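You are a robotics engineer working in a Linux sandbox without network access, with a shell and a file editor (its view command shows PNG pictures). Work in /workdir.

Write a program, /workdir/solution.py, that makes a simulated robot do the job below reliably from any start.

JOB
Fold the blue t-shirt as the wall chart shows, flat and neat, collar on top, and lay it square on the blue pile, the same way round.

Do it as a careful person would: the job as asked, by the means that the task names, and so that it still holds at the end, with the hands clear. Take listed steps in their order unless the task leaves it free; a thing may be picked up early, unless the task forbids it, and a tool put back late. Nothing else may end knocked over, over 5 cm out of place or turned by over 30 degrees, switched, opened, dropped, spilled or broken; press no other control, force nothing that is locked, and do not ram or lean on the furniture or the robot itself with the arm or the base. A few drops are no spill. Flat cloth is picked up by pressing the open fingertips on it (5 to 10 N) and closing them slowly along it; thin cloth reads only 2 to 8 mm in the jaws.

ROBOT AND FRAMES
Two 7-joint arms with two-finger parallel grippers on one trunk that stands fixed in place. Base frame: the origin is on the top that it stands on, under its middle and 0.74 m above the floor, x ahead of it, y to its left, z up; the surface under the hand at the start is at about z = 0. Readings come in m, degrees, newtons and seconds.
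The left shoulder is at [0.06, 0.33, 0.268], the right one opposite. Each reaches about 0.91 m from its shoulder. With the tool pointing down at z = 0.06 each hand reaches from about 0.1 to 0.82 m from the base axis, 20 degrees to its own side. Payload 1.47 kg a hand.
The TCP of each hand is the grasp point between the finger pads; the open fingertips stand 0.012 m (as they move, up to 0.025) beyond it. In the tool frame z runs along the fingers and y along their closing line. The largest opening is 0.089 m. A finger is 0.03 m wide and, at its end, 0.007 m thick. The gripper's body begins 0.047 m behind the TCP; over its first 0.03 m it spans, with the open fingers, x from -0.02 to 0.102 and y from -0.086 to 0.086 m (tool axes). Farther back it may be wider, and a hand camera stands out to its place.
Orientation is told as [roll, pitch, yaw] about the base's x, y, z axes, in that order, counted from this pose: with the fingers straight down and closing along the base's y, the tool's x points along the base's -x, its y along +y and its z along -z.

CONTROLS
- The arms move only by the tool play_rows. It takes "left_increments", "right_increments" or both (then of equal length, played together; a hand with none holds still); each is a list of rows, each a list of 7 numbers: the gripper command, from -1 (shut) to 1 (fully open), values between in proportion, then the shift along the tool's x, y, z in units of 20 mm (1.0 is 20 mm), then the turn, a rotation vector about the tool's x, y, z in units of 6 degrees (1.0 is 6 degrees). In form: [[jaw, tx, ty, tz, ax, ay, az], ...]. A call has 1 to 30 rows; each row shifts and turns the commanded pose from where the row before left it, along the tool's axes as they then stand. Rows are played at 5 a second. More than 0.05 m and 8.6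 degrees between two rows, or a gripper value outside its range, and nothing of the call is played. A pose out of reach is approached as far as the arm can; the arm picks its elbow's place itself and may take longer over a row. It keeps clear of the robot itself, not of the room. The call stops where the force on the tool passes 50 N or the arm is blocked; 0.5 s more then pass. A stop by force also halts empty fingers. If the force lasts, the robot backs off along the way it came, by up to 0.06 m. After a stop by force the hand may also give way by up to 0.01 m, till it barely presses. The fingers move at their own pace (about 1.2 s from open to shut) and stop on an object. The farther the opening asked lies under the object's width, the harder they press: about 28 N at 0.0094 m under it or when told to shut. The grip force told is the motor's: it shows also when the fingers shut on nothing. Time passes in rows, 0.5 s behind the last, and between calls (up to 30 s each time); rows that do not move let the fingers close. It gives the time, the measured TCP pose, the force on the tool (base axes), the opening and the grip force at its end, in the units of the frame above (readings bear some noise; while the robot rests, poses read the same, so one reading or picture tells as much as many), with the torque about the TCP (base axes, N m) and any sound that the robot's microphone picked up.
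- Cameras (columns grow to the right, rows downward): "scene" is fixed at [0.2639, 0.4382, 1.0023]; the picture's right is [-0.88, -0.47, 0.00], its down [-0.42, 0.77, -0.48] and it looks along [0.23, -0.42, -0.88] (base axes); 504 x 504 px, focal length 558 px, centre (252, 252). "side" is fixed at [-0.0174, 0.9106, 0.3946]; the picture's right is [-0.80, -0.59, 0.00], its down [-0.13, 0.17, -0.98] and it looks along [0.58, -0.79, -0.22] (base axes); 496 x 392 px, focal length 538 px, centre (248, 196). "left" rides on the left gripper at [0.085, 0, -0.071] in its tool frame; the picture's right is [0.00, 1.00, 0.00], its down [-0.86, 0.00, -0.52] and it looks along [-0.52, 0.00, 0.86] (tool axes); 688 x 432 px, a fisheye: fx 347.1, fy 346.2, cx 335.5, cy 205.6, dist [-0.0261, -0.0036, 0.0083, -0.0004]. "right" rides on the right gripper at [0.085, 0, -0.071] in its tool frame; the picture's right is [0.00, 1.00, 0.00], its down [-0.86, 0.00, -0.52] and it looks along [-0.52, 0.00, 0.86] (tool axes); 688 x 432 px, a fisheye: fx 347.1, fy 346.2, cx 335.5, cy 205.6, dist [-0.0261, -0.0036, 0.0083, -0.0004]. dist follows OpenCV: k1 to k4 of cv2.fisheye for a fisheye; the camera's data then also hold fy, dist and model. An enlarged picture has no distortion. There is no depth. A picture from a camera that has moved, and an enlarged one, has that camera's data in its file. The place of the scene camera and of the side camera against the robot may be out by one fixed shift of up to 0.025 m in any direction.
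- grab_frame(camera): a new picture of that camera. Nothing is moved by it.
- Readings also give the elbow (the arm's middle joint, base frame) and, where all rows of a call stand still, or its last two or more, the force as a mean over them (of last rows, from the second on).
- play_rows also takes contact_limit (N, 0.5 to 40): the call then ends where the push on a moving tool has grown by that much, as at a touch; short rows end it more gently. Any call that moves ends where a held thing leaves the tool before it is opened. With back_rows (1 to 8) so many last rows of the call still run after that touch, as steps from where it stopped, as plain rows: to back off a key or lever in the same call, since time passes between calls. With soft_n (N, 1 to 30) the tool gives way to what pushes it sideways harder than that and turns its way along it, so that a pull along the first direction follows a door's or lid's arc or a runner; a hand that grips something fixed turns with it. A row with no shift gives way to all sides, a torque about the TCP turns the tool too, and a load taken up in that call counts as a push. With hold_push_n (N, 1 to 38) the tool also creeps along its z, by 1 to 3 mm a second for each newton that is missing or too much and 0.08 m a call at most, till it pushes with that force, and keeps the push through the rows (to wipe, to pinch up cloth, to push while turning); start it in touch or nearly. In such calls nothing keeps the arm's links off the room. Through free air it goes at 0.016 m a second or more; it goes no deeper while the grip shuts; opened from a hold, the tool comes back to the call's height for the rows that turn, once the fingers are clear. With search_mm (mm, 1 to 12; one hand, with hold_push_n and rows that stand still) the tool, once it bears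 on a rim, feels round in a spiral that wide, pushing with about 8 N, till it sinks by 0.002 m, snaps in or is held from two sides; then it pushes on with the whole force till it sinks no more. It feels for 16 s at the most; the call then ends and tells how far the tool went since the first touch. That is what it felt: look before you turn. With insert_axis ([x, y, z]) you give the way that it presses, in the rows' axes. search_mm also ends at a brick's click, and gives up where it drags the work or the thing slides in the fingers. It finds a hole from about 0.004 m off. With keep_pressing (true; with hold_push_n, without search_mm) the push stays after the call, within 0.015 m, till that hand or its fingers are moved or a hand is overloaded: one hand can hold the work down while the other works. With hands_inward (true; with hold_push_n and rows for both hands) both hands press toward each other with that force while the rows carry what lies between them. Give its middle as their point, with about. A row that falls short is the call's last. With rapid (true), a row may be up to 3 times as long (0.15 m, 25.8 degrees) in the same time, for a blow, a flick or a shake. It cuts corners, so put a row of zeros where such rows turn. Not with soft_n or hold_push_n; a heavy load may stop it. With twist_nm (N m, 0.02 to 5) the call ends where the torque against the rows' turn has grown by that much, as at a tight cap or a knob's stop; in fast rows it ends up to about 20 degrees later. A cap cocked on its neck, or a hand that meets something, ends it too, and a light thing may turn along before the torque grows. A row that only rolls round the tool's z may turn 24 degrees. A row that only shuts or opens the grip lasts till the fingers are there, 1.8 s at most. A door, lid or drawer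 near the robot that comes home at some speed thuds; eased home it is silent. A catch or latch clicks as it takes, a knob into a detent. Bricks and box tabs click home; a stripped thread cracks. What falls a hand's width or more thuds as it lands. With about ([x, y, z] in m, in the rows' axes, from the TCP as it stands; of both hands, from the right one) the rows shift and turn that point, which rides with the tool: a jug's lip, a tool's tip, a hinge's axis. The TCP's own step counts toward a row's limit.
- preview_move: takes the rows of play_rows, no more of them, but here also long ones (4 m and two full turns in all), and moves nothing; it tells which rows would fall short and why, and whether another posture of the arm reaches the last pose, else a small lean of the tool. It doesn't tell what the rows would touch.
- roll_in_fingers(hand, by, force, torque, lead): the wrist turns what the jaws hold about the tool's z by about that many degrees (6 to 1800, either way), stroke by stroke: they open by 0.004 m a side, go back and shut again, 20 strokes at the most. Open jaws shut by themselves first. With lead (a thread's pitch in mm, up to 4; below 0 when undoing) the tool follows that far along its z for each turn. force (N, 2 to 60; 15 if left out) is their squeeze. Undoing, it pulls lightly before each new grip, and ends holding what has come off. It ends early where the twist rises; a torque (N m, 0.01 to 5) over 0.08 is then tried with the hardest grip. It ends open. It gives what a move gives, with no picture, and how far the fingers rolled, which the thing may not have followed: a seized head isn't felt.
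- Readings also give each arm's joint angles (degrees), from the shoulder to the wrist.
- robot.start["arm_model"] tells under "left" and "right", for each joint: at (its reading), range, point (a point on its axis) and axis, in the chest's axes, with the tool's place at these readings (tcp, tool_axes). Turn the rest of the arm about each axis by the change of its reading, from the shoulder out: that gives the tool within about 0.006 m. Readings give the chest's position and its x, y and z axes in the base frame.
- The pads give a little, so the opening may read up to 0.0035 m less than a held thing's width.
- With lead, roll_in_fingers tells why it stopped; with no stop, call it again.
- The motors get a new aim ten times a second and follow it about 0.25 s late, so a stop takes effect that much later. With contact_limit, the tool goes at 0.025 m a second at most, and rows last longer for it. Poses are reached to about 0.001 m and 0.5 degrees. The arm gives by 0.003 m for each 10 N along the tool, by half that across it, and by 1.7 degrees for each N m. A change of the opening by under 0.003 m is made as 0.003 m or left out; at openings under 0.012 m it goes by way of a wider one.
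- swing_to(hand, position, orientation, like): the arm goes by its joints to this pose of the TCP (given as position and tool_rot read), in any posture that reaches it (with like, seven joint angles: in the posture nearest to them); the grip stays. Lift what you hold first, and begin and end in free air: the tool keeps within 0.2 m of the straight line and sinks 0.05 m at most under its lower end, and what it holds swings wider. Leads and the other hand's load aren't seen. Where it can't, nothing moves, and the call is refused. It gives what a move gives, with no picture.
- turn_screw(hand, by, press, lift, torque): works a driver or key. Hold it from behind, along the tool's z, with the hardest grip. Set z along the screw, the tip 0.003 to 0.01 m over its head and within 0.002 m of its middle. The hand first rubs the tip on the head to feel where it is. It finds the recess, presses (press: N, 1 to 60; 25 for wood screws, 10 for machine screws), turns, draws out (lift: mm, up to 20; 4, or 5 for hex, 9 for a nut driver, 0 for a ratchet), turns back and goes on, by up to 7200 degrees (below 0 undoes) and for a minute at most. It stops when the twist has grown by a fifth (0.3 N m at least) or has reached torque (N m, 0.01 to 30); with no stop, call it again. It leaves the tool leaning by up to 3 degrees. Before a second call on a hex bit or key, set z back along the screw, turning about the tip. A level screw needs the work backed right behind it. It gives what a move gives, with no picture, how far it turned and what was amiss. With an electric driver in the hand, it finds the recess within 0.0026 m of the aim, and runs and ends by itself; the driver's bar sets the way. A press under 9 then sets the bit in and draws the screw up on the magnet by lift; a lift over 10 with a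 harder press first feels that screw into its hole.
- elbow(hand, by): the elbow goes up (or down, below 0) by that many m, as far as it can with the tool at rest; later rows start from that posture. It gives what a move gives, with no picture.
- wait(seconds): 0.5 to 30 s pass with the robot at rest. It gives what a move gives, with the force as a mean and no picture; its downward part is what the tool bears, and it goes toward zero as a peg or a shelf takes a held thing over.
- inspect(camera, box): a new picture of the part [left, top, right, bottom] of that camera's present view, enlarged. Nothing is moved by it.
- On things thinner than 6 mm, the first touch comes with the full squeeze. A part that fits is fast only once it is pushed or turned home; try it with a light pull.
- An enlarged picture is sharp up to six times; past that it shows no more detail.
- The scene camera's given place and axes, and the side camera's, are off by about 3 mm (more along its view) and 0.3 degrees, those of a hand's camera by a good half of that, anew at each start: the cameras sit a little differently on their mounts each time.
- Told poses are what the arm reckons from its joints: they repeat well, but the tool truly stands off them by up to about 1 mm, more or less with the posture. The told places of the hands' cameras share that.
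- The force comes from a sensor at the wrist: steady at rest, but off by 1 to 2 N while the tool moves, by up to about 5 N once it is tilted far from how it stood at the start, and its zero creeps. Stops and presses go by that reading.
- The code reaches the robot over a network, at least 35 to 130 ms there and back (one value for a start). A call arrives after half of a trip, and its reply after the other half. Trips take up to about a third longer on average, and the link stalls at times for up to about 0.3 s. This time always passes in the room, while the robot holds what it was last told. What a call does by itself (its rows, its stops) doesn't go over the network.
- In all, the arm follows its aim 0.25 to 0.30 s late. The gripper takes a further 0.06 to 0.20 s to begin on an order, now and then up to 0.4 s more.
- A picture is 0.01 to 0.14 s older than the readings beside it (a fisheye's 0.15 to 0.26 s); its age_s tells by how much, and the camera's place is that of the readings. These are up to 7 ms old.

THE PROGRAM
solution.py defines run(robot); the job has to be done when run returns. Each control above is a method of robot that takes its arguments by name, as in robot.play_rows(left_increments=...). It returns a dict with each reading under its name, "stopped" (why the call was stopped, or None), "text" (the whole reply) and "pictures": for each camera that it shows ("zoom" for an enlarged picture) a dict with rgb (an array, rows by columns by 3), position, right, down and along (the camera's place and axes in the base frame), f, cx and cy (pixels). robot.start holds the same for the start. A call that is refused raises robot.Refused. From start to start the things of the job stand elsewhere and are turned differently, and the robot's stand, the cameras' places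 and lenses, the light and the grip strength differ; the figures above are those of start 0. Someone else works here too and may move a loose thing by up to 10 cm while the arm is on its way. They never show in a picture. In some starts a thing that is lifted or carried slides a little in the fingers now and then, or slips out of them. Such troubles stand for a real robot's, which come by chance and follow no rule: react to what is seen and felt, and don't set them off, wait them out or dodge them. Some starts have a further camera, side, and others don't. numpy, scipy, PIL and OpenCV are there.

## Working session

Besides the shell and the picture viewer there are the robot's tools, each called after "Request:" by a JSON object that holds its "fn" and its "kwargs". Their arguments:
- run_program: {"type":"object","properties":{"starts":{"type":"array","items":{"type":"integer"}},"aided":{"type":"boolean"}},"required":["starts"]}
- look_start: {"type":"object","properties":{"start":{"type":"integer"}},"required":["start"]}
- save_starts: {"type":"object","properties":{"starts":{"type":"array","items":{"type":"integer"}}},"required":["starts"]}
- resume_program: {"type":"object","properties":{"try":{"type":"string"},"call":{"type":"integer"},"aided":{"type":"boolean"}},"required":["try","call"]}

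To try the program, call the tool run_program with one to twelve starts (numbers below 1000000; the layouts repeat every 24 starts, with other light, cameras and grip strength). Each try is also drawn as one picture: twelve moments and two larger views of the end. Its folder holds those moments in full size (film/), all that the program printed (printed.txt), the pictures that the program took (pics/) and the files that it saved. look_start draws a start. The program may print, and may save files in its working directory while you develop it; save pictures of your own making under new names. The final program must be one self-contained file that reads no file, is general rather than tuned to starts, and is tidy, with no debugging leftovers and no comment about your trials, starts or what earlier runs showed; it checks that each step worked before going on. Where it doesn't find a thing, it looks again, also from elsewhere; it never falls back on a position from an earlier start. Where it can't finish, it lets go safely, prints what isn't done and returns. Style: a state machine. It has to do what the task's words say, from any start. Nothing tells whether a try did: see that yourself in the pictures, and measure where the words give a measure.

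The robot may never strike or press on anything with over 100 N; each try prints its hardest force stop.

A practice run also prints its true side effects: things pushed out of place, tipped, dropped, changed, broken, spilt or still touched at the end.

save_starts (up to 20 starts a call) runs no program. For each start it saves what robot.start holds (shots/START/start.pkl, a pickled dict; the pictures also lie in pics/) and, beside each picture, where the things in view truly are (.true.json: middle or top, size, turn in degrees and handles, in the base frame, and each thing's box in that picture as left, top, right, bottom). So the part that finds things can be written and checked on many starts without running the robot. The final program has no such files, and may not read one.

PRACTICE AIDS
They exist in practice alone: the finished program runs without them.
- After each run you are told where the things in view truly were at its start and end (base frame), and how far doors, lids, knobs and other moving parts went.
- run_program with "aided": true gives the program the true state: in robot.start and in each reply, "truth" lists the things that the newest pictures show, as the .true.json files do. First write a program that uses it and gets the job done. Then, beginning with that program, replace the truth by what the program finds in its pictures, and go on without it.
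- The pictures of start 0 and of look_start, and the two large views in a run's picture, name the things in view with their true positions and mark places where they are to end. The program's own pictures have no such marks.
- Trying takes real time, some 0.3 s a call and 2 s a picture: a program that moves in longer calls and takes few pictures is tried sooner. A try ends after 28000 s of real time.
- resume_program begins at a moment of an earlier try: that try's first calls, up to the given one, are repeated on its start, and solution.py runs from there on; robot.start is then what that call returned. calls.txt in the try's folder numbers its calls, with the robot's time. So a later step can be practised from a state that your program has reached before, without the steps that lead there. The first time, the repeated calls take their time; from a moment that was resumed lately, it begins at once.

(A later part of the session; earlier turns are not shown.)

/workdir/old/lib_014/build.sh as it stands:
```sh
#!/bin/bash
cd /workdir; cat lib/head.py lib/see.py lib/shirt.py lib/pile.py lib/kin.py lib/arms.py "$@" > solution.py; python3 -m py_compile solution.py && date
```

```bash
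cd /workdir && wc -l lib/*.py && cat lib/build.sh && cat lib/head.py && cat lib/job3.py
```

```text
   177 lib/arms.py
   108 lib/base.py
    29 lib/cam.py
    34 lib/dev.py
    37 lib/e15.py
    32 lib/e17.py
   207 lib/exp.py
    57 lib/head.py
   418 lib/job1.py
   444 lib/job2.py
   423 lib/job2core.py
   506 lib/job3.py
   160 lib/kin.py
    60 lib/mock.py
    13 lib/mont.py
   174 lib/moves.py
    41 lib/pile.py
    34 lib/runs.py
     3 lib/s.py
    99 lib/see.py
    89 lib/shape.py
   111 lib/shirt.py
    34 lib/vis.py
  3290 total
#!/bin/bash
cd /workdir; cat lib/head.py lib/see.py lib/shirt.py lib/pile.py lib/kin.py lib/moves.py lib/arms.py "$@" > solution.py; python3 -m py_compile solution.py && date
import sys, time  #DEV

import cv2
import numpy as np
from scipy import ndimage
from scipy.spatial.transform import Rotation as Rot
np.set_printoptions(precision=3, suppress=True, linewidth=200); T0 = time.time()  #DEV
def log(*a):  #DEV
    with open("log.txt", "a") as f: print(*a, file=f)  #DEV
def where(name):  #DEV
    f = sys._getframe(2); names = []  #DEV
    while f and f.f_code.co_name != "run" and len(names) < 4: names.append(f.f_code.co_name); f = f.f_back  #DEV
    return "/".join([n for n in names if n not in ("move", "must")][:2][::-1])  #DEV

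HANDS = ("left", "right")
SIDE = {"left": 1.0, "right": -1.0}
SHOULDER = {hand: np.array([0.06, 0.33 * SIDE[hand], 0.268]) for hand in HANDS}
BASE_RADIUS, MAST_RADIUS = 0.066, 0.05
OPEN = 0.0888
TIP = 0.025
CAMERA_ON_HAND = np.array([0.085, 0.0, -0.071 - TIP])


def unit(v):
    return np.asarray(v, float) / max(np.linalg.norm(v), 1e-9)


def length(v):
    return np.linalg.norm(v, axis=-1, keepdims=True)


def heading(v):
    return float(np.degrees(np.arctan2(v[1], v[0])))


def toward(deg):
    return np.stack([np.cos(np.radians(deg)), np.sin(np.radians(deg))], -1)


def wrap(deg):
    return (deg + 180.0) % 360.0 - 180.0


def tool_axes(turn, lean):
    return (Rot.from_rotvec([lean[1], -lean[0], 0.0], degrees=True) * Rot.from_euler("z", turn, degrees=True)).as_matrix() @ np.diag([1.0, -1.0, -1.0])


def project(camera, points):
    """Pixels of points in a hand camera's fisheye picture; far outside it for those out of sight."""
    q = (points - np.asarray(camera["position"])) @ np.array([camera["right"], camera["down"], camera["along"]], float).T
    r = np.hypot(q[..., 0], q[..., 1])
    angle = np.arctan2(r, q[..., 2])
    scale = angle * np.polyval([*camera["dist"][::-1], 1.0], angle**2) / np.maximum(r, 1e-9)
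    scale = np.where(angle < 1.0, scale, 1e3)
    return np.stack([camera["cx"] + camera["f"] * q[..., 0] * scale, camera["cy"] + camera["fy"] * q[..., 1] * scale], -1)




MOST_STEPS = 20
EYE_HEIGHT = 0.56
VANTAGES = (("left", (0.34, 0.18)), ("right", (0.34, -0.18)), ("left", (0.45, 0.35)), ("right", (0.5, -0.05)))


class Job:
    """A state machine: each state is a method that does one step and returns the next state."""

    def __init__(self, robot):
        self.arms = Arms(robot)
        self.room = self.table = self.pile = None
        self.expected = None
        self.released = []
        self.done = [None, None]
        self.scores = []
        self.sides = ()

    # Looking

    def pictures(self, hand, over):
        """Two pictures, ahead and down, from one point high above the table, and that point."""
        eye = np.array([*over, EYE_HEIGHT])
        if self.room is not None:
            near = length(GRID - SHOULDER[hand][:2])[..., 0] < 0.46
            spots = GRID[near & (self.room.from_tall > 0.13) & (GRID[..., 0] > 0.28) & (SIDE[hand] * GRID[..., 1] > 0.03)]
            if len(spots):
                eye[:2] = spots[np.argmin(length(spots - eye[:2]))]
        self.arms.rest()
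        pictures = []
        for lean in (36, 8):
            self.arms.move({hand: [*(eye - tool_axes(0, (lean, 0)) @ CAMERA_ON_HAND), 0, lean, 0]}, rest=1)
            pictures.append(self.arms.picture(hand))
        self.arms.rest()
        return pictures, np.array(pictures[-1]["position"])

    def look(self, over, height=0.003):
        """Find the pile and the shirt, from above the place over or else from elsewhere."""
        for hand, spot in (("left", over), *VANTAGES[1:]):
            pictures, eye = self.pictures(hand, spot)
            pile = find_pile(View(pictures, PILE_TOP - 0.002), self.pile)
            if np.linalg.norm(pile[:2] - self.table.pile[:2]) > 0.025 and self.done[-1] != "pile":
                log("PILE MOVED", self.pile, pile)  #DEV
                self.pile, self.table = pile, Table(self.room, pile)
            self.view, self.hidden = View(pictures, height), shadow_of(self.pile, eye)
            found = pieces(ndimage.binary_opening(self.view.cloth & ~self.hidden & (self.room.from_tall > -0.03)))
            if found and area(found[0]) > 0.004:
                break
        else:
            found = [filled(placed(rectangle(FOLDED - 0.02), self.pile))]
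        self.shirt = Outline(found[0])
        self.note()  #DEV

    def note(self):  #DEV
        T = [t for t in self.arms.now.get('truth', []) if t['name'] == 'blue t-shirt']  #DEV
        log("LOOK", self.arms.n, "pile", self.pile, "area", round(self.shirt.area, 4), *([T[0]['own_corners'], T[0]['neck'], T[0]['lies_open'], T[0]['top_z']] if T else []))  #DEV

    def tip(self, pose, way, low=-1.0, high=1.0):
        """The point of the rim that stands out farthest this way in the frame pose, among those with x from low to high."""
        rim = local(self.shirt.pts, pose)
        return rim[np.argmax(rim @ unit(way) - ((rim[:, 0] < low) | (rim[:, 0] > high)))]

    def edge(self, pose, point, way):
        """Where the cloth ends on the line through point along way, in the frame pose."""
        off = local(self.shirt.pts, pose) - point
        return point + np.multiply(way, (off @ way)[np.argmax(off @ way - 10 * np.maximum(np.abs(off @ turned(way, 90)) - 0.004, 0))])

    def flank(self, pose, side, low, high):
        """How far the cloth reaches to one side, at every centimetre from low to high."""
        return np.array([side * self.edge(pose, (u, 0), (0, side))[1] for u in np.arange(low, high, 0.01)])

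    def inward(self, point):
        return unit(GRID[self.shirt.mask & (length(GRID - point)[..., 0] < 0.035)].mean(0) - point)

    def box(self, turn):
        """The cloth's upright box, headed about as turn: the pose of the middle of its near end, and its length and width."""
        turn += (cv2.minAreaRect(self.shirt.pts.astype(np.float32))[2] - turn + 45) % 90 - 45
        low, high = np.percentile(local(self.shirt.pts, [0, 0, turn]), [1, 99], axis=0)
        pose = np.array([*turned([low[0], 0], turn), turn])
        left, right = (np.median(self.flank(pose, side, 0.02, high[0] - low[0] - 0.05)) for side in (1, -1))
        return np.array([*placed((0, (left - right) / 2), pose), turn]), np.array([high[0] - low[0], left + right])

    # Choosing

    def choose(self, options, least=-0.012):
        """The best of the options (score, paths, ...) that the arms can carry out, or None."""
        for option in sorted(options, key=lambda option: -option[0])[:16]:
            if option[0] > least and self.arms.can(option[1]):
                return option
        return None

    def choose_way(self, ways):
        option = self.choose([(spare, paths) for paths, spare in ways])
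        log("   way", np.round(most(ways), 3), option and (np.round(option[0], 3), *[np.round(q[[0, -1], 3:]).tolist() for q in option[1].values()]))  #DEV
        return option and option[1]

    def step(self, name):
        if len(self.done) > MOST_STEPS:
            raise Unfinished("the shirt does not lie neatly folded on the pile after many attempts")
        self.done.append(name)

    def level_at(self, point):
        """The height of what the cloth lies on at this point."""
        return PILE_TOP if np.all(np.abs(local(point, self.pile)) < FOLDED / 2 + 0.012) else 0.0

    # States

    def survey(self):
        """Map the table with both hand cameras and find the pile and the shirt."""
        arms = self.arms
        arms.spin({hand: arms.pose(hand)[3] - SIDE[hand] * arms.now[hand + "_joint angles"][6] for hand in HANDS})
        arms.move({hand: [*REST[hand], 0, 0, 0] for hand in HANDS})
        bare, blue = np.zeros((2, *CELLS), bool)
        views = []
        for hand, spot in VANTAGES:
            pictures, eye = self.pictures(hand, spot)
            view = View(pictures)
            views.append((view, eye))
            bare |= view.bare
            blue |= view.cloth & grown(view.bare & (length(GRID - eye[:2])[..., 0] < 0.33), 0.12)
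            self.room = Room(bare, blue)
            self.pile = find_pile(View(pictures, PILE_TOP - 0.002), self.pile)
            if len(views) > 1 and self.pile is not None:
                break
        else:
            raise Unfinished("no blue pile was found, so the shirt was left as it lay")
        self.table = Table(self.room, self.pile)
        self.look(VANTAGES[0][1])
        return self.judge

    def judge(self):
        """Tell from the outline how the shirt lies, and what it needs next."""
        self.sides = (1, -1)
        fits = self.shirt.find(SHIRT) if self.shirt.area > 0.065 else []
        score, self.pose = fits[0] if fits else (0.0, None)
        self.scores.append((self.done[-1], score))
        if score < 0.245:
            span = length(self.shirt.pts[::4, None] - self.shirt.pts[::4]).max()
            log("JUDGE unknown", fits[:1], round(span, 3))  #DEV
            return self.spread if self.done[-1] == "string" and (span > 0.44 or self.done[-2] == "string") else self.string_out
        ink = local(GRID[self.shirt.mask & (self.view.gold | self.view.red)], self.pose)
        on_chest = np.all(np.abs(ink - WORD - [0.015, 0]) < [0.055, 0.06], 1).sum()
        self.face_up = bool(on_chest > 40 and on_chest > 0.7 * len(ink))
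        self.sure = len(ink) > 40 or score > 0.68
        if not self.sure and self.expected is not None and abs(wrap(self.expected[0][2] - self.pose[2])) < 45:
            self.face_up, self.sure = self.expected[1], True
        self.hems = {side: self.tip(self.pose, (-1, side)) for side in (1, -1)}
        self.sleeves = {side: self.tip(self.pose, (0.2, side), low=0.22) for side in (1, -1)}
        self.hem_miss = {side: np.linalg.norm(self.hems[side] - HEM * [1, side]) for side in (1, -1)}
        match, (u, v) = self.shirt.match(SHIRT, self.pose, 0.012), SHIRT.pts.T
        parts = [match[part].mean() for part in (u < 0.004, (u < 0.23) & (v > 0.15), (u < 0.23) & (v < -0.15), u > 0.405)]
        reach = min(abs(self.sleeves[side][1]) for side in (1, -1))
        tries = self.done[-3:].count("hem")
        log("JUDGE", round(score, 2), self.pose, "up" if self.face_up else "down", self.sure, len(ink), "parts", np.round(parts, 2), "hems", *self.hems.values(), "sleeves", *self.sleeves.values())  #DEV
        flat = min(parts) > 0.7 - 0.08 * tries and max(self.hem_miss.values()) < 0.035 and reach > (0.175 if tries < 2 else 0.15)
        if flat and not self.face_up and abs(wrap(self.pose[2])) > 45:
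            first, later = prospects(self.room, self.pose, self.pile)
            log("   prospects", round(first, 3), round(later, 3))  #DEV
            if min(first, 0.025) + later > self.table.worth[0] - 0.02 or self.done[-1] == "berth":
                return self.fold_side
        return self.relay

    def string_out(self):
        """Lift the shirt by one tip and lay it out in a line, so that another tip comes to lie at the far end."""
        rim, mask = self.shirt.pts, self.shirt.mask
        sharp = 1 - ndimage.gaussian_filter(mask.astype(np.float32), 0.014 / CELL)[cell(rim)]
        sharp += 0.6 * length(rim - self.shirt.middle)[:, 0] - 0.3 * (distance_to(self.hidden)[cell(rim)] < 0.04) - 0.3 * (self.room.from_tall[cell(rim)] < 0.07)
        if self.released:
            sharp += 4 * np.min([length(rim - point)[:, 0] for point in self.released], 0)
        self.step("string")
        stages = lay_stages(0.5, 0.01)
        shape = [(0, -0.03), (0.25, -0.08), (0.5, -0.05), (0.5, 0.05), (0.25, 0.08), (0, 0.03)]
        for _ in range(6):
            tip = rim[np.argmax(sharp)]
            inward = self.inward(tip)
            point = tip + 0.02 * inward
            first = np.array([[*point, self.level_at(point) + 0.005], [*self.shirt.middle, 0.28]])
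            options = []
            for hand in HANDS:
                frames, fit = self.table.spots(shape, -SIDE[hand] * np.arange(30, 151, 10.0), [(hand, stages[0, :2], 0.7), (hand, (0, 0), 0.74)])
                p = np.concatenate([np.broadcast_to(first, (len(frames), 2, 3)), in_frames(frames, stages)], 1)
                bearing = bearing_of(hand, p, np.zeros(p.shape[:-1] + (2,)))
                again = self.graspable(np.c_[frames[:, :2] + 0.24 * toward(frames[:, 2]), frames[:, 2] + 90], (0, SIDE[hand] * 0.23))
                for paths, spare in lone_paths(self.room, hand, p, heading(inward) + 90 + bearing - bearing[:, :1], sides=ANY_SIDE):
                    score = overall(spare, fit, again) - 3e-5 * np.abs(np.abs(frames[:, 2]) - 90) + 0.002 * SIDE[hand]
                    options += [(score[k], {hand: paths[hand][k]}, frames[k]) for k in np.argsort(-score)[[0, len(score) // 8]]]
            if option := self.choose(options, -0.5):
                break
            sharp[length(rim - tip)[:, 0] < 0.05] -= 10
        else:
            raise Unfinished("no hand can reach the shirt")
        _, paths, frame = option
        log("STRING", *paths, tip, frame, round(option[0], 3))  #DEV
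        self.expected = None
        self.lay(paths, {hand: inward for hand in paths}, 0.3, frame)
        return self.judge

    def graspable(self, frames, point):
        """The room left with the left hand at this point of the frames and the right one at its mirror image."""
        left, right = (in_frames(frames, [(point[0], side * point[1], 0.003)]) for side in (1, -1))
        return most(pair_paths(self.room, left, right, frames[..., 2:] + 90 * np.sign(point[1]), sides=ANY_SIDE))

    def lay_options(self, left, right, hang, side, frames, *wishes):
        """Ways to lift the cloth by two points and draw it down flat in one of the frames, the left hand on this side of its x."""
        half, middle, line = np.linalg.norm(left - right) / 2, (left + right) / 2, line_of(heading(left - right))
        first = np.broadcast_to([[*middle, 0.003], [*(middle + 0.7 * (self.shirt.middle - middle)), 0.6 * hang]], (len(frames), 2, 3))
        middles = np.concatenate([first, in_frames(frames, lay_stages(hang))], 1)
        lines = line + (line_of(frames[:, 2:] + 90 * side) - line) * [0, 0.3, 1, 1, 1]
        out = np.dstack([toward(lines) * half, 0 * lines])
        options = []
        for paths, spare in pair_paths(self.room, middles + out, middles - out, lines, sides=ANY_SIDE):
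            score = overall(spare, *wishes) - 3e-5 * np.abs(lines[:, -1] - 90)
            options += [(score[k], {hand: q[k] for hand, q in paths.items()}, frames[k]) for k in np.argsort(-score)[[0, len(score) // 16]]]
< truncated lines 299-345 >
...1:]) if name and after < min(before + 0.04, 0.6)]
        pairs = [(cost + 0.04 * (name == self.done[-1]) + 0.1 * vain.count(name), name, placed([a, b], self.pose)) for cost, name, a, b in pairs if np.linalg.norm(a - b) > 0.18]
        return sorted(pairs, key=lambda pair: pair[0]) if len(vain) < 4 else []

    def relay(self):
        """Lift the shirt by the best pair of corners and lay it again, flatter, and at last face down in a berth."""
        options = []
        for cost, name, tips in self.grips():
            if options and -cost < max(option[0] for option in options) - 0.03:
                break
            inward = np.array([self.inward(tip) for tip in tips])
            ends = tips + 0.024 * inward
            for order in ([0, 1], [1, 0]):
                if not self.can_take(*ends[order]):
                    continue
                hold = Hold(*local(ends[order], self.pose))
                shape = np.maximum(hold(shape_with((1, -1)) if name == "hem" else WHOLE), [-0.02, -1])
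                for side in (1, -1):
                    face_up = self.face_up != (hold.sense * side < 0)
                    final = name == "hem" and not face_up and (hold.across[1] > 0) == self.face_up
                    if final:
                        frames, wishes = hold.frames(self.table.berths, side), [self.table.worth - self.table.worth[0] + 0.03] * 2
                    else:
                        frames, fit = self.lay_spots(shape, np.linalg.norm(ends[0] - ends[1]) / 2, side)
                        wishes = fit, np.maximum(self.graspable(hold.laid(frames, side), (0.017, (BODY - 0.017) * (1 if face_up else -1))), -0.08)
                    toll = cost + 0.04 + (name == "hem" and not final) * (0.05 + 0.1 * self.done[-4:].count("hem"))
                    found = self.lay_options(*ends[order], shape[:, 0].max(), side, frames, *wishes)
                    log("   option", name, order[0], side, final, round(cost, 3), round(found[0][0] - toll, 3), found[0][2])  #DEV
                    options += [(score - toll, paths, frame, "berth" if final else name, dict(zip(HANDS, inward[order])), (hold.laid(frame, side), face_up))
                                for score, paths, frame in found]
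        if not (option := self.choose(options, -0.5)):
            self.scores.clear()
            return self.string_out
        score, paths, frame, name, inward, expected = option
        log("RELAY", name, paths["left"][0, :2], paths["right"][0, :2], frame, round(score, 3), "expect", expected, "turns", *[np.round(q[[0, -1], 3:]).tolist() for q in paths.values()])  #DEV
        self.step(name)
        self.expected = expected if self.sure else None
        self.lay(paths, inward, 0.8 if name in ("hem", "berth") else 0.5, frame)
        return self.judge

    def side_plan(self, side):
        """Where to take one side by hem and sleeve, and how far across to lay both."""
        hem = self.tip(self.pose, (-0.5, side), high=0.06) * [1, side] + [0.017, -SIDE_BITE]
        sleeve = self.tip(self.pose, (0, side), 0.27, 0.35) * [1, side] - [0, SIDE_BITE + 0.004]
        creases = np.full(2, CREASE)
        if len(self.sides) == 1:
            made = [np.median(self.flank(self.pose, -side, low, low + 0.1)) for low in (0.02, 0.26)]
            creases = np.clip(2 * CREASE - np.array(made), CREASE - 0.008, CREASE + 0.006)
        for v in np.arange(sleeve[1], min(sleeve[1], 0.165) - 0.001, -0.01):
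            clear = self.table.free[cell(placed([(sleeve[0] + du, side * (v + 0.045)) for du in (-0.015, 0.015)], self.pose))].min() > 0
            beyond = min(sleeve[1] - v, 0.02)
            ends = 2 * creases - [BODY - SIDE_BITE, v + beyond] - 0.004
            ways = side_fold(self.room, self.pose, side, (hem, (sleeve[0], v)), ends)
            if clear and most(ways) > 0.005:
                break
        log("   side", side, hem, sleeve, round(v, 3), clear, creases)  #DEV
        return [(spare - 0.02 * (not clear), paths, side) for paths, spare in ways]

    def fold_side(self):
        """Fold one side in with its sleeve, and check that its edge lies straight along the crease."""
        option = self.choose([option for side in self.sides for option in self.side_plan(side)], -0.005)
        if not option:
            return self.draw
        _, paths, side = option
        log("FOLD side", side, round(option[0], 3), *[np.round(q[[0, -1], 3:]).tolist() for q in paths.values()])  #DEV
        self.step("fold")
        way = toward(self.pose[2] - 90 * side)
        self.arms.take(paths, {hand: way for hand in HANDS}, 1.0)
        self.arms.carry(paths, ease=2, step=0.03)
        self.arms.let_go(HANDS, way, 0.025, gap=0.028)
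        self.sides = tuple(other for other in self.sides if other != side)
        return self.check_folds(self.pose)

    def check_folds(self, pose):
        """Find the partly folded shirt near pose; go on with it if the sides folded so far lie well."""
        self.look(placed((LENGTH / 2, 0), pose), 0.006)
        self.released, self.expected = [], None
        pattern = Pattern(shape_with(self.sides)[1:])
        fits = [self.shirt.settle(pattern, pose + [dx, dy, 0]) for dx in (-0.02, 0, 0.02) for dy in (-0.02, 0, 0.02)]
        self.pose = max(fits, key=lambda fit: self.shirt.score(pattern, fit))
        if self.sides:
            self.pose = self.shirt.settle(pattern, self.pose, self.sides[0] * pattern.pts[:, 1] > 0.01 - CREASE)
        flanks = [self.flank(self.pose, side, 0.02, 0.385) for side in (1, -1) if side not in self.sides]
        size = self.box(self.pose[2])[1]
        log("CHECK", self.sides, self.pose, "moved", local(self.pose[:2], pose), size, round(float(self.shirt.score(pattern, self.pose)), 2), *[np.round(f[::4] * 1000).astype(int) for f in flanks])  #DEV
        if np.abs(np.array(flanks) - CREASE).max() > 0.024 or size[0] < LENGTH - 0.04 or not self.sides and abs(size[1] - FOLDED[1]) > 0.018:
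            return self.judge
        return self.fold_side if self.sides else self.fold_hem

    def draw(self):
        """Slide the shirt, by its leading edge, to where the next fold can be made."""
        if self.done[-3:] == ["draw"] * 3:
            return self.relay if len(self.sides) == 2 else self.string_out
        shape = shape_with(self.sides)
        wide = {side: BODY - 0.017 if side in self.sides else CREASE - HEM_INSET for side in (1, -1)}
        edges = [((-1, 0), [(0, wide[1]), (0, -wide[-1])]), ((1, 0), [(0.3, min(wide[1], 0.11)), (0.3, -min(wide[-1], 0.11))])]
        edges += [((0, side), [(0.31 if side in self.sides else 0.35, 0), (0.02, 0)]) for side in (1, -1)]
        far, aside, turn = (v.ravel() for v in np.meshgrid(np.arange(0.03, 0.25, 0.03), np.arange(-45, 46, 15.0), np.arange(-30, 31, 7.5)))
        middle = np.array([LENGTH / 2, 0])
        options = []
        for way, points in edges:
            shifts = far[:, None] * toward(heading(way) + aside)
            moves = shifts[:, None] + turned(shape - middle, turn[:, None]) - (shape - middle)
            targets = np.c_[placed(middle + shifts - turned(middle, turn), self.pose), self.pose[2] + turn]
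            fit = self.table.fit(shape, targets)
            good = np.all(moves @ way > 0.5 * length(moves)[..., 0], 1) & (fit > min(self.table.fit(shape, self.pose), 0) - 0.003)
            if not good.any():
                continue
            grips = [self.edge(self.pose, point, way) - np.multiply(way, HEM_BITE) for point in points]
            if self.table.free[cell(placed(np.add(grips, np.multiply(way, 0.037)), self.pose))].min() < 0:
                continue
            first, later = prospects(self.room, targets[good], self.pile, self.sides)
            worth = np.minimum(first, 0.025) + later + 0.3 * np.minimum(fit[good], 0.015) - 0.02 * far[good] - 1e-4 * (np.abs(turn) + np.abs(aside) / 3)[good] - 0.005 * (way[0] > 0)
            for paths, spare in draw_ways(self.room, self.pose, targets[good], grips):
                score = worth + 0.2 * np.minimum(spare, 0.02) - (spare < 0)
                options += [(score[k], {hand: q[k] for hand, q in paths.items()}, targets[good][k], way) for k in np.argsort(-score)[[0, len(score) // 8]]]
        if not (option := self.choose(options, -0.2)):
            return self.relay if len(self.sides) == 2 else self.string_out
        score, paths, target, way = option
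        log("DRAW", way, self.pose, target, round(score, 3))  #DEV
        self.step("draw")
        self.arms.take(paths, {hand: -turned(way, self.pose[2]) for hand in HANDS}, 1.0, gap=0.034)
        self.arms.carry(paths, ease=2, step=0.025)
        self.arms.let_go(HANDS, turned(way, target[2]), 0.022)
        if len(self.sides) < 2:
            return self.check_folds(target)
        self.look(placed(middle, target))
        self.done.append("berth")
        return self.judge

    def fold_hem(self):
        """Fold the hem up to the collar."""
        pose, size = self.box(self.pose[2])
        starts = [self.edge(pose, (0, side * (np.median(self.flank(pose, side, 0.015, 0.06)) - HEM_INSET)), (-1, 0)) + [HEM_BITE, 0] for side in (1, -1)]
        across = np.subtract(*(np.median(self.flank(pose, side, size[0] - 0.12, size[0] - 0.05)) for side in (1, -1))) / 2
        end = min(2 * (size[0] - FOLDED[0]) - 0.028, size[0] - 0.035)
        if not (paths := self.choose_way(hem_fold(self.room, pose, starts, (end, across)))):
            return self.draw
        log("FOLD hem", size, *starts, round(end, 3), round(across, 3))  #DEV
        self.step("fold")
        way = toward(pose[2])
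        self.arms.take(paths, {hand: way for hand in HANDS}, 1.0, gap=0.032)
        self.arms.carry(paths, ease=2, step=0.035)
        self.arms.let_go(HANDS, way, 0.025, gap=0.02)
        self.face_up = False
        return self.check_packet(packet_pose(pose))

    def check_packet(self, pose):
        """Find the folded shirt near pose; go on with it if it is square and of the pile's size."""
        self.look(placed((FOLDED[0] / 2, 0), pose), 0.01)
        self.pose, self.size = self.box(pose[2])
        out = np.max(np.abs(local(self.shirt.pts, self.pose) - [self.size[0] / 2, 0]) - self.size / 2)
        fill = self.shirt.area / self.size.prod()
        log("PACKET", self.pose, "moved", local(self.pose[:2], pose), self.size, "out", round(out, 3), "fill", round(fill, 3))  #DEV
        if np.abs(self.size - FOLDED).max() > 0.02 or out > 0.014 or fill < 0.88:
            return self.judge
        self.floor = 0.0
        return self.onto_pile

    def packet_ways(self, targets, level, flip):
        half = self.size[1] / 2 - PACKET_INSET
        starts = [(PACKET_BITE, side * half) for side in (1, -1)]
        if not self.floor:
            starts = [self.edge(self.pose, start, (-1, 0)) + [PACKET_BITE, 0] for start in starts]
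        return packet_lay(self.room, self.pose, self.floor, targets, level, flip, self.size, starts)

    def lay_packet(self, paths, target):
        self.arms.take(paths, {hand: toward(self.pose[2]) for hand in HANDS}, 1.0, gap=0.045)
        self.arms.carry(paths, ease=2, step=0.048)
        self.arms.let_go(HANDS, -toward(target[2]), 0.008, gap=0.022)

    def onto_pile(self):
        """Lay the folded shirt on the pile, turning it over if it lies face down."""
        if not self.floor:
            pictures, _ = self.pictures("right", self.pile[:2])
            self.pile = find_pile(View(pictures, PILE_TOP - 0.002), self.pile)
        target = np.array([*placed((0.003, 0), self.pile), self.pile[2] - 0.7])
        if not (paths := self.choose_way(self.packet_ways(target, PILE_TOP, not self.face_up))):
            return self.move_packet
        log("TURN", self.pose, self.pile)  #DEV
        self.step("pile")
        self.lay_packet(paths, target)
        self.face_up = True
        return self.check_pile

    def move_packet(self):
        """Lay the folded shirt elsewhere on the table, from where it can be put on the pile."""
        frames, fit = self.table.spots(rectangle(self.size + 0.02), np.arange(0, 360, 15.0), [(hand, (0, 0), 0.7) for hand in HANDS], keep=12)
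        poses = np.c_[frames[:, :2] - self.size[0] / 2 * toward(frames[:, 2]), frames[:, 2]]
        onward = most(packet_lay(self.room, poses, 0.0, self.pile, PILE_TOP, not self.face_up))
        options = []
        for paths, spare in self.packet_ways(frames, 0.0, False):
            score = overall(spare + 0.008, fit, onward)
            options += [(score[k], {hand: q[k] for hand, q in paths.items()}, frames[k], poses[k]) for k in np.argsort(-score)[[0, 5, 15]]]
        if self.done[-2:] == ["shift"] * 2 or not (option := self.choose(options, -0.5)):
            return self.string_out
        score, paths, frame, pose = option
        log("SHIFT", self.pose, pose, round(score, 3))  #DEV
        self.step("shift")
        self.lay_packet(paths, frame)
        return self.check_packet(pose)

    def check_pile(self):
        """Measure how the shirt lies on the pile; lay it again if it is off."""
        pictures, _ = self.pictures("right", self.pile[:2])
        view = View(pictures, PILE_TOP + 0.016)
        near = [pose for pose in prints(view) if np.linalg.norm(pose[:2] - self.pile[:2]) < 0.15]
        both = pieces(view.cloth & (length(GRID - self.pile[:2])[..., 0] < 0.25))
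        rim = local(Outline(both[0]).pts, self.pile)
        log("END", [t for t in self.arms.now.get('truth', []) if 't-shirt' in t['name']])  #DEV
        log("ONPILE", [np.r_[local(p[:2], self.pile), wrap(p[2] - self.pile[2])] for p in near], rim.min(0), rim.max(0))  #DEV
        if not near:
            self.look(self.pile[:2])
            return self.string_out
        self.pose = np.array([*placed((FOLDED[0] / 2 - self.size[0], 0) - PRINT_ON_PILE, near[0]), near[0][2]])
        corners = local(placed(rectangle(self.size) + [self.size[0] / 2, 0], self.pose), self.pile)
        off = np.abs(corners - rectangle(self.size)).max()
        log("   off", round(off, 3), corners.round(3).tolist())  #DEV
        if off > 0.011 and self.done[-3:] != ["pile"] * 3:
            self.floor = PILE_TOP
            return self.onto_pile
        return None

    def recover(self):
        """Let go of whatever is held and look anew."""
        self.step("recover")
        self.arms.let_go([hand for hand in HANDS if self.arms.gap[hand] < OPEN] or HANDS)
        self.released, self.expected = [], None
        self.look(self.shirt.middle)
        return self.judge


def run(robot):
    job = Job(robot)
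    state = job.survey
    try:
        while state:
            try:
                state = state()
            except Mishap:
                log("MISHAP", sys.exc_info()[1])  #DEV
                state = job.recover
    except Unfinished as reason:
        print("Not done:", reason)
        log("UNFINISHED", reason)  #DEV
    except Exception: import traceback; log(traceback.format_exc()); raise  #DEV
```

```bash
cd /workdir && sed -n 238,292p lib/job3.py
```

```text
        tips = rim[list(np.unravel_index(np.argmax(length(rim[:, None] - rim)), (len(rim), len(rim))))]
        inward = np.array([self.inward(tip) for tip in tips])
        ends = tips + 0.02 * inward
        half = np.linalg.norm(tips[0] - tips[1]) / 2
        shape = np.array([(-0.02, -half), (0.31, -0.14), (0.31, 0.14), (-0.02, half)])
        options = [(*option, dict(zip(HANDS, inward[order]))) for order in ([0, 1], [1, 0]) if self.can_take(*ends[order]) for side in (1, -1)
                   for option in self.lay_options(*ends[order], 0.31, side, *self.lay_spots(shape, half, side))]
        if not (option := self.choose(options, -0.5)):
            return self.string_out
        score, paths, frame, inward = option
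        log("RELAY spread", *ends, frame, round(score, 3))  #DEV
        self.expected = None
        self.lay(paths, inward, 0.3, frame)
        return self.judge

    def grips(self):
        """The pairs of tips that the shirt could be lifted by, each with a cost: how doubtful they are as true corners."""
        sleeve_miss = {side: np.linalg.norm(self.sleeves[side] - SLEEVE * [1, side]) for side in (1, -1)}
        hem_span = np.linalg.norm(self.hems[1] - self.hems[-1])
        pairs = [(1.5 * sum(self.hem_miss.values()) - 0.07 + 0.1 * (not 0.27 < hem_span < 0.345), "hem", self.hems[1], self.hems[-1]),
                 (0.5 * sum(sleeve_miss.values()), "top", self.sleeves[1], self.sleeves[-1])]
        pairs += [(self.hem_miss[side] + 0.5 * sleeve_miss[side] + 0.02, "side", self.hems[side], self.sleeves[side]) for side in (1, -1)]
        recent = self.scores[-5:]
        vain = [name.replace("berth", "hem") for (_, before), (name, after) in zip(recent, recent[1:]) if name and after < min(before + 0.04, 0.6)]
        pairs = [(cost + 0.04 * (name == self.done[-1]) + 0.1 * vain.count(name), name, placed([a, b], self.pose)) for cost, name, a, b in pairs if np.linalg.norm(a - b) > 0.18]
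        return sorted(pairs, key=lambda pair: pair[0]) if len(vain) < 4 else []

    def relay(self):
        """Lift the shirt by the best pair of corners and lay it again, flatter, and at last face down in a berth."""
        options = []
        for cost, name, tips in self.grips():
            if options and -cost < max(option[0] for option in options) - 0.03:
                break
            inward = np.array([self.inward(tip) for tip in tips])
            ends = tips + 0.024 * inward
            for order in ([0, 1], [1, 0]):
                if not self.can_take(*ends[order]):
                    continue
                hold = Hold(*local(ends[order], self.pose))
                shape = np.maximum(hold(shape_with((1, -1)) if name == "hem" else WHOLE), [-0.02, -1])
                for side in (1, -1):
                    face_up = self.face_up != (hold.sense * side < 0)
                    final = name == "hem" and not face_up and (hold.across[1] > 0) == self.face_up
                    if final:
                        frames, wishes = hold.frames(self.table.berths, side), [self.table.worth - self.table.worth[0] + 0.03] * 2
                    else:
                        frames, fit = self.lay_spots(shape, np.linalg.norm(ends[0] - ends[1]) / 2, side)
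                        wishes = fit, np.maximum(self.graspable(hold.laid(frames, side), (0.017, (BODY - 0.017) * (1 if face_up else -1))), -0.08)
                    toll = cost + 0.04 + (name == "hem" and not final) * (0.05 + 0.1 * self.done[-4:].count("hem"))
                    found = self.lay_options(*ends[order], shape[:, 0].max(), side, frames, *wishes)
                    log("   option", name, order[0], side, final, round(cost, 3), round(found[0][0] - toll, 3), found[0][2])  #DEV
                    options += [(score - toll, paths, frame, "berth" if final else name, dict(zip(HANDS, inward[order])), (hold.laid(frame, side), face_up))
                                for score, paths, frame in found]
        if not (option := self.choose(options, -0.5)):
            self.scores.clear()
```

```bash
cd /workdir && cat lib/see.py lib/shirt.py lib/pile.py
```

```text
CELL = 0.002
ORIGIN = np.array([0.0, -0.55])
CELLS = (430, 650)
GRID = np.moveaxis(np.mgrid[:CELLS[0], :CELLS[1]], 0, -1) * CELL + ORIGIN
FINGER_ROW = 246


def cell(p):
    ij = np.rint((np.asarray(p)[..., :2] - ORIGIN) / CELL).astype(int)
    return np.clip(ij[..., 0], 0, CELLS[0] - 1), np.clip(ij[..., 1], 0, CELLS[1] - 1)


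def turned(pts, deg):
    c, s = np.cos(np.radians(deg)), np.sin(np.radians(deg))
    pts = np.asarray(pts, float)
    return np.stack([pts[..., 0] * c - pts[..., 1] * s, pts[..., 0] * s + pts[..., 1] * c], -1)


def placed(pts, pose):
    """Points of a frame (x, y, heading) in the base frame."""
    return turned(pts, pose[2]) + np.asarray(pose[:2])


def local(pts, pose):
    return turned(np.asarray(pts) - np.asarray(pose[:2]), -pose[2])


def distance_to(mask):
    return cv2.distanceTransform((~mask).astype(np.uint8), cv2.DIST_L2, 5) * CELL


def signed_distance(mask):
    return distance_to(mask) - distance_to(~mask)


def grown(mask, by):
    return distance_to(mask) <= by


def shrunk(mask, by):
    return distance_to(~mask) > by


def pieces(mask):
    """The connected parts of a mask, largest first."""
    _, labels, stats, _ = cv2.connectedComponentsWithStats(mask.astype(np.uint8))
    return [labels == k + 1 for k in np.argsort(-stats[1:, 4])[:12]]


def area(mask):
    return float(mask.sum()) * CELL**2


class View:
    """Hand camera pictures laid on a level plane and sorted by colour."""

    def __init__(self, pictures, z=0.003):
        self.pictures = pictures
        self.rgb = np.zeros((*CELLS, 3), np.float32)
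        best = np.zeros(CELLS)
        for c in pictures:
            uv = project(c, np.dstack([GRID, np.full(CELLS, z)])).astype(np.float32)
            room = np.minimum(np.minimum(uv[..., 1] - 2, FINGER_ROW - uv[..., 1]), np.minimum(uv[..., 0], c["rgb"].shape[1] - uv[..., 0]) - 2)
            top = cv2.remap(np.ascontiguousarray(c["rgb"]), uv[..., 0], uv[..., 1], cv2.INTER_LINEAR)
            self.rgb[room > best] = top[room > best]
            best = np.maximum(best, room)
        self.seen = best > 0
        r, g, b = np.moveaxis(cv2.GaussianBlur(self.rgb, (0, 0), 0.6), -1, 0)
        navy = cv2.morphologyEx(((b > 1.35 * g + 2) & (b > 1.6 * r + 2)).astype(np.uint8), cv2.MORPH_CLOSE, np.ones((3, 3))) > 0
        core = shrunk(navy, 0.006)
        around = distance_to(core)
        warm, green, light = np.log((r + 4) / (b + 4)), np.log((g + 4) / np.sqrt((r + 4) * (b + 4))), np.log(g + 4)
        ring = self.seen & (around > 0.025) & (around < 0.08) & (GRID[..., 0] > 0.12)
        warm, green, light = (v - np.median(v[ring if ring.any() else self.seen]) for v in (warm, green, light))
        gold = (warm > 0.33) & (green > 0.06) & (light > -0.9) & (around < 0.045)
        self.cloth = ndimage.binary_opening(ndimage.binary_fill_holes(ndimage.binary_closing(navy | gold, iterations=2)))
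        self.gold = gold & self.cloth
        self.red = (r > 1.7 * g + 15) & self.cloth
        self.ink = self.cloth & ~navy & shrunk(self.cloth, 0.005) | self.gold
        warm, green = (cv2.GaussianBlur(v, (0, 0), 1.3) for v in (warm, green))
        glare = np.clip((self.rgb[..., 0] - 190) / 400, 0, None)
        self.bare = self.seen & (warm > -0.11 - glare) & (warm < 0.28) & (np.abs(green) < 0.07) & (light > -1.1)


class Room:
    """Distances to the tall things round the work and to all things, and the lean that keeps a hand off the tall ones."""

    def __init__(self, bare, blue):
        floor = bare | grown(blue, 0.014)
        floor = cv2.morphologyEx(floor.astype(np.uint8), cv2.MORPH_CLOSE, np.ones((2, 2))) > 0
        floor = pieces(shrunk(floor, 0.004))[0]
        taken = ~grown(floor, 0.004)
        taken = grown(shrunk(taken, 0.003), 0.003)
        from_base = np.min([length(GRID - SHOULDER[hand][:2])[..., 0] for hand in HANDS], 0)
        tall = np.any([piece for piece in pieces(taken) if area(piece) > 0.03], 0) & (GRID[..., 0] > 0.08) & (from_base > 0.11)
        self.from_tall = signed_distance(tall)
        self.from_any = signed_distance(taken | tall | (from_base < BASE_RADIUS) | (length(GRID)[..., 0] < MAST_RADIUS) | (GRID[..., 0] < 0.03))
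        slope = np.stack(np.gradient(ndimage.gaussian_filter(self.from_tall, 5), CELL), -1)
        self.shy = -slope * np.clip((0.1 - self.from_tall) * 400, 0, 28)[..., None]


FLIP = np.array([1, -1])
LENGTH, BODY = 0.436, 0.157
FOLDED = np.array([0.226, 0.185])
HEM, ARMPIT, CUFF, SLEEVE, SEAM = np.array([(0, BODY), (0.255, 0.16), (0.243, 0.196), (0.321, 0.246), (0.393, 0.139)])
HALF = np.array([(0, 0), HEM, ARMPIT, CUFF, SLEEVE, (0.36, 0.195), SEAM, (0.422, 0.066), (LENGTH, 0.052), (0.425, 0.03), (0.421, 0)])
WHOLE = np.vstack([HALF[::-1] * FLIP, HALF[1:]])
WORD = np.array([0.282, 0.0])


def resample(pts, step, closed=False):
    pts = np.vstack([pts, pts[:1]]) if closed else np.asarray(pts)
    s = np.r_[0, np.cumsum(np.linalg.norm(np.diff(pts, axis=0), axis=1))]
    t = np.linspace(0, s[-1], int(s[-1] / step) + 1, endpoint=not closed)
    return np.stack([np.interp(t, s, pts[:, k]) for k in (0, 1)], -1)


def normals(pts, span):
    """Outward normals of a closed rim that runs anticlockwise."""
    d = np.roll(pts, -span, 0) - np.roll(pts, span, 0)
    return turned(d / (length(d) + 1e-12), -90)


def filled(polygon):
    mask = np.zeros(CELLS, np.uint8)
    cv2.fillPoly(mask, [np.rint((np.asarray(polygon) - ORIGIN) / CELL).astype(np.int32)[:, ::-1]], 1)
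    return mask > 0


def rectangle(size):
    return np.array([(-1, -1), (1, -1), (1, 1), (-1, 1)]) * np.asarray(size) / 2


class Pattern:
    """The rim of a flat shape, in its own frame."""

    def __init__(self, polygon):
        self.polygon = np.asarray(polygon, float)[::-1] if cv2.contourArea(np.float32(polygon), True) < 0 else np.asarray(polygon, float)
        self.pts = resample(self.polygon, 0.008, closed=True)
        self.normal = normals(self.pts, 1)
        self.outside = distance_to(filled(self.polygon + [0.2, 0.1]))

    def beyond(self, pts):
        return self.outside[cell(pts + [0.2, 0.1])]


class Outline:
    """The rim of a patch of cloth, and fits of patterns to it."""

    def __init__(self, mask):
        self.mask = mask
        rim = max(cv2.findContours(mask.astype(np.uint8), cv2.RETR_EXTERNAL, cv2.CHAIN_APPROX_NONE)[0], key=len)[:, 0, ::-1]
        rim = ndimage.gaussian_filter1d(rim * CELL + ORIGIN, 1.0, axis=0, mode="wrap")
        if cv2.contourArea(np.float32(rim), True) < 0:
            rim = rim[::-1]
        self.pts = resample(rim, CELL, closed=True)
        self.normal = normals(self.pts, 4)
        self.pts += self.normal * CELL / 2
        index = np.full(CELLS, -1)
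        index[cell(self.pts)] = np.arange(len(self.pts))
        self.nearest = index[tuple(ndimage.distance_transform_edt(index < 0, return_distances=False, return_indices=True))]
        self.area = area(mask)
        self.middle = GRID[mask].mean(0)
        self.inside = GRID[::8, ::8][mask[::8, ::8]]

    def gaps(self, pts, nrm):
        k = self.nearest[cell(pts)]
        return k, np.linalg.norm(self.pts[k] - pts, axis=-1), np.sum(self.normal[k] * nrm, -1)

    def match(self, pattern, poses, slack=0.009):
        """How well each point of a pattern's rim lies on this rim, from 0 to 1."""
        poses = np.asarray(poses)[..., None, :]
        _, d, agree = self.gaps(turned(pattern.pts, poses[..., 2]) + poses[..., :2], turned(pattern.normal, poses[..., 2]))
        return np.clip((agree - 0.6) / 0.3, 0, 1) / (1 + (d / slack) ** 3)

    def score(self, pattern, poses, slack=0.009):
        poses = np.asarray(poses)
        spill = pattern.beyond(turned(self.inside - poses[..., None, :2], -poses[..., 2:]))
        return self.match(pattern, poses, slack).mean(-1) - np.minimum(spill / 0.03, 1).mean(-1)

    def settle(self, pattern, pose, part=slice(None)):
        """Slide a pattern, or a part of it, from pose onto the rim."""
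        pose = np.array(pose, float)
        for reach in (0.025, 0.02, 0.015, 0.012, 0.01, 0.01):
            p, n = placed(pattern.pts[part], pose), turned(pattern.normal[part], pose[2])
            k, d, agree = self.gaps(p, n)
            w = (agree > 0.75) / (1 + (d / reach) ** 2) ** 2
            mid = p.mean(0)
            J = np.column_stack([n, np.sum(turned(p - mid, 90) * n, 1)])
            x = np.linalg.solve(J.T @ (J * w[:, None]) + np.diag([0.1, 0.1, 0.001]), J.T @ (w * np.sum((self.pts[k] - p) * n, 1)))
            pose = np.array([*(mid + turned(pose[:2] - mid, np.degrees(x[2])) + x[:2]), wrap(pose[2] + np.degrees(x[2]))])
        return pose

    def find(self, pattern):
        """Fits of a pattern anywhere on the rim, as score and pose, the best first."""
        p, n = self.pts[::5], self.normal[::5]
        a, m = pattern.pts[::9], pattern.normal[::9]
        turn = np.degrees(np.arctan2(n[:, 1], n[:, 0])[:, None] - np.arctan2(m[:, 1], m[:, 0])).ravel()
        poses = np.c_[np.repeat(p, len(a), 0) - turned(np.tile(a, (len(p), 1)), turn), turn]
        poses = poses[pattern.beyond(turned(self.middle - poses[:, :2], -poses[:, 2])) == 0]
        poses = poses[np.argsort(-self.score(pattern, poses, 0.016))]
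        fits = []
        while len(poses) and len(fits) < 10:
            pose = self.settle(pattern, poses[0])
            fits.append((float(self.score(pattern, pose)), pose))
            poses = poses[(np.abs(wrap(poses[:, 2] - poses[0, 2])) > 12) | (length(poses[:, :2] - poses[0, :2])[:, 0] > 0.05)]
        return sorted(fits, key=lambda fit: -fit[0])


SHIRT = Pattern(WHOLE[1:])


PRINT_ON_PILE = np.array([-0.037, 0.004])
WORD_SLANT = 1.5
PILE_TOP = 0.042


def prints(view):
    """Poses of the whole chest prints in view: the middle of the gold word, heading for the red star."""
    found = []
    for piece in pieces(grown(view.gold, 0.008)):
        word = GRID[piece & view.gold]
        if not 0.0017 < len(word) * CELL**2 < 0.0042:
            continue
        middle = word.mean(0)
        star = GRID[view.red]
        star = star[np.abs(length(star - middle)[:, 0] - 0.042) < 0.016]
        if len(star) > 30:
            short = np.linalg.eigh(np.cov(word.T))[1][:, 0]
            found.append(np.array([*middle, heading(short * np.sign(short @ (star.mean(0) - middle))) - WORD_SLANT]))
    return found


def find_pile(view, last=None):
    best = None
    for pose in prints(view):
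        pose[:2] = placed(-PRINT_ON_PILE, pose)
        inside, around = (filled(placed(rectangle(FOLDED + more), pose)) for more in (-0.03, 0.09))
        score = view.cloth[inside].mean() - view.cloth[around & ~grown(inside, 0.035)].mean()
        if last is not None:
            score += 1 - np.linalg.norm(pose[:2] - last[:2]) / 0.12
        if score > 0.6 and (best is None or score > best[0]):
            best = score, pose
    return last if best is None else best[1]


def shadow_of(pose, eye):
    """The cells of a view from eye that the pile hides."""
    foot = placed(rectangle(FOLDED + 0.026), pose)
    top = eye[:2] + (foot - eye[:2]) * eye[2] / (eye[2] - PILE_TOP)
    return filled(cv2.convexHull(np.vstack([foot, top]).astype(np.float32))[:, 0])
```

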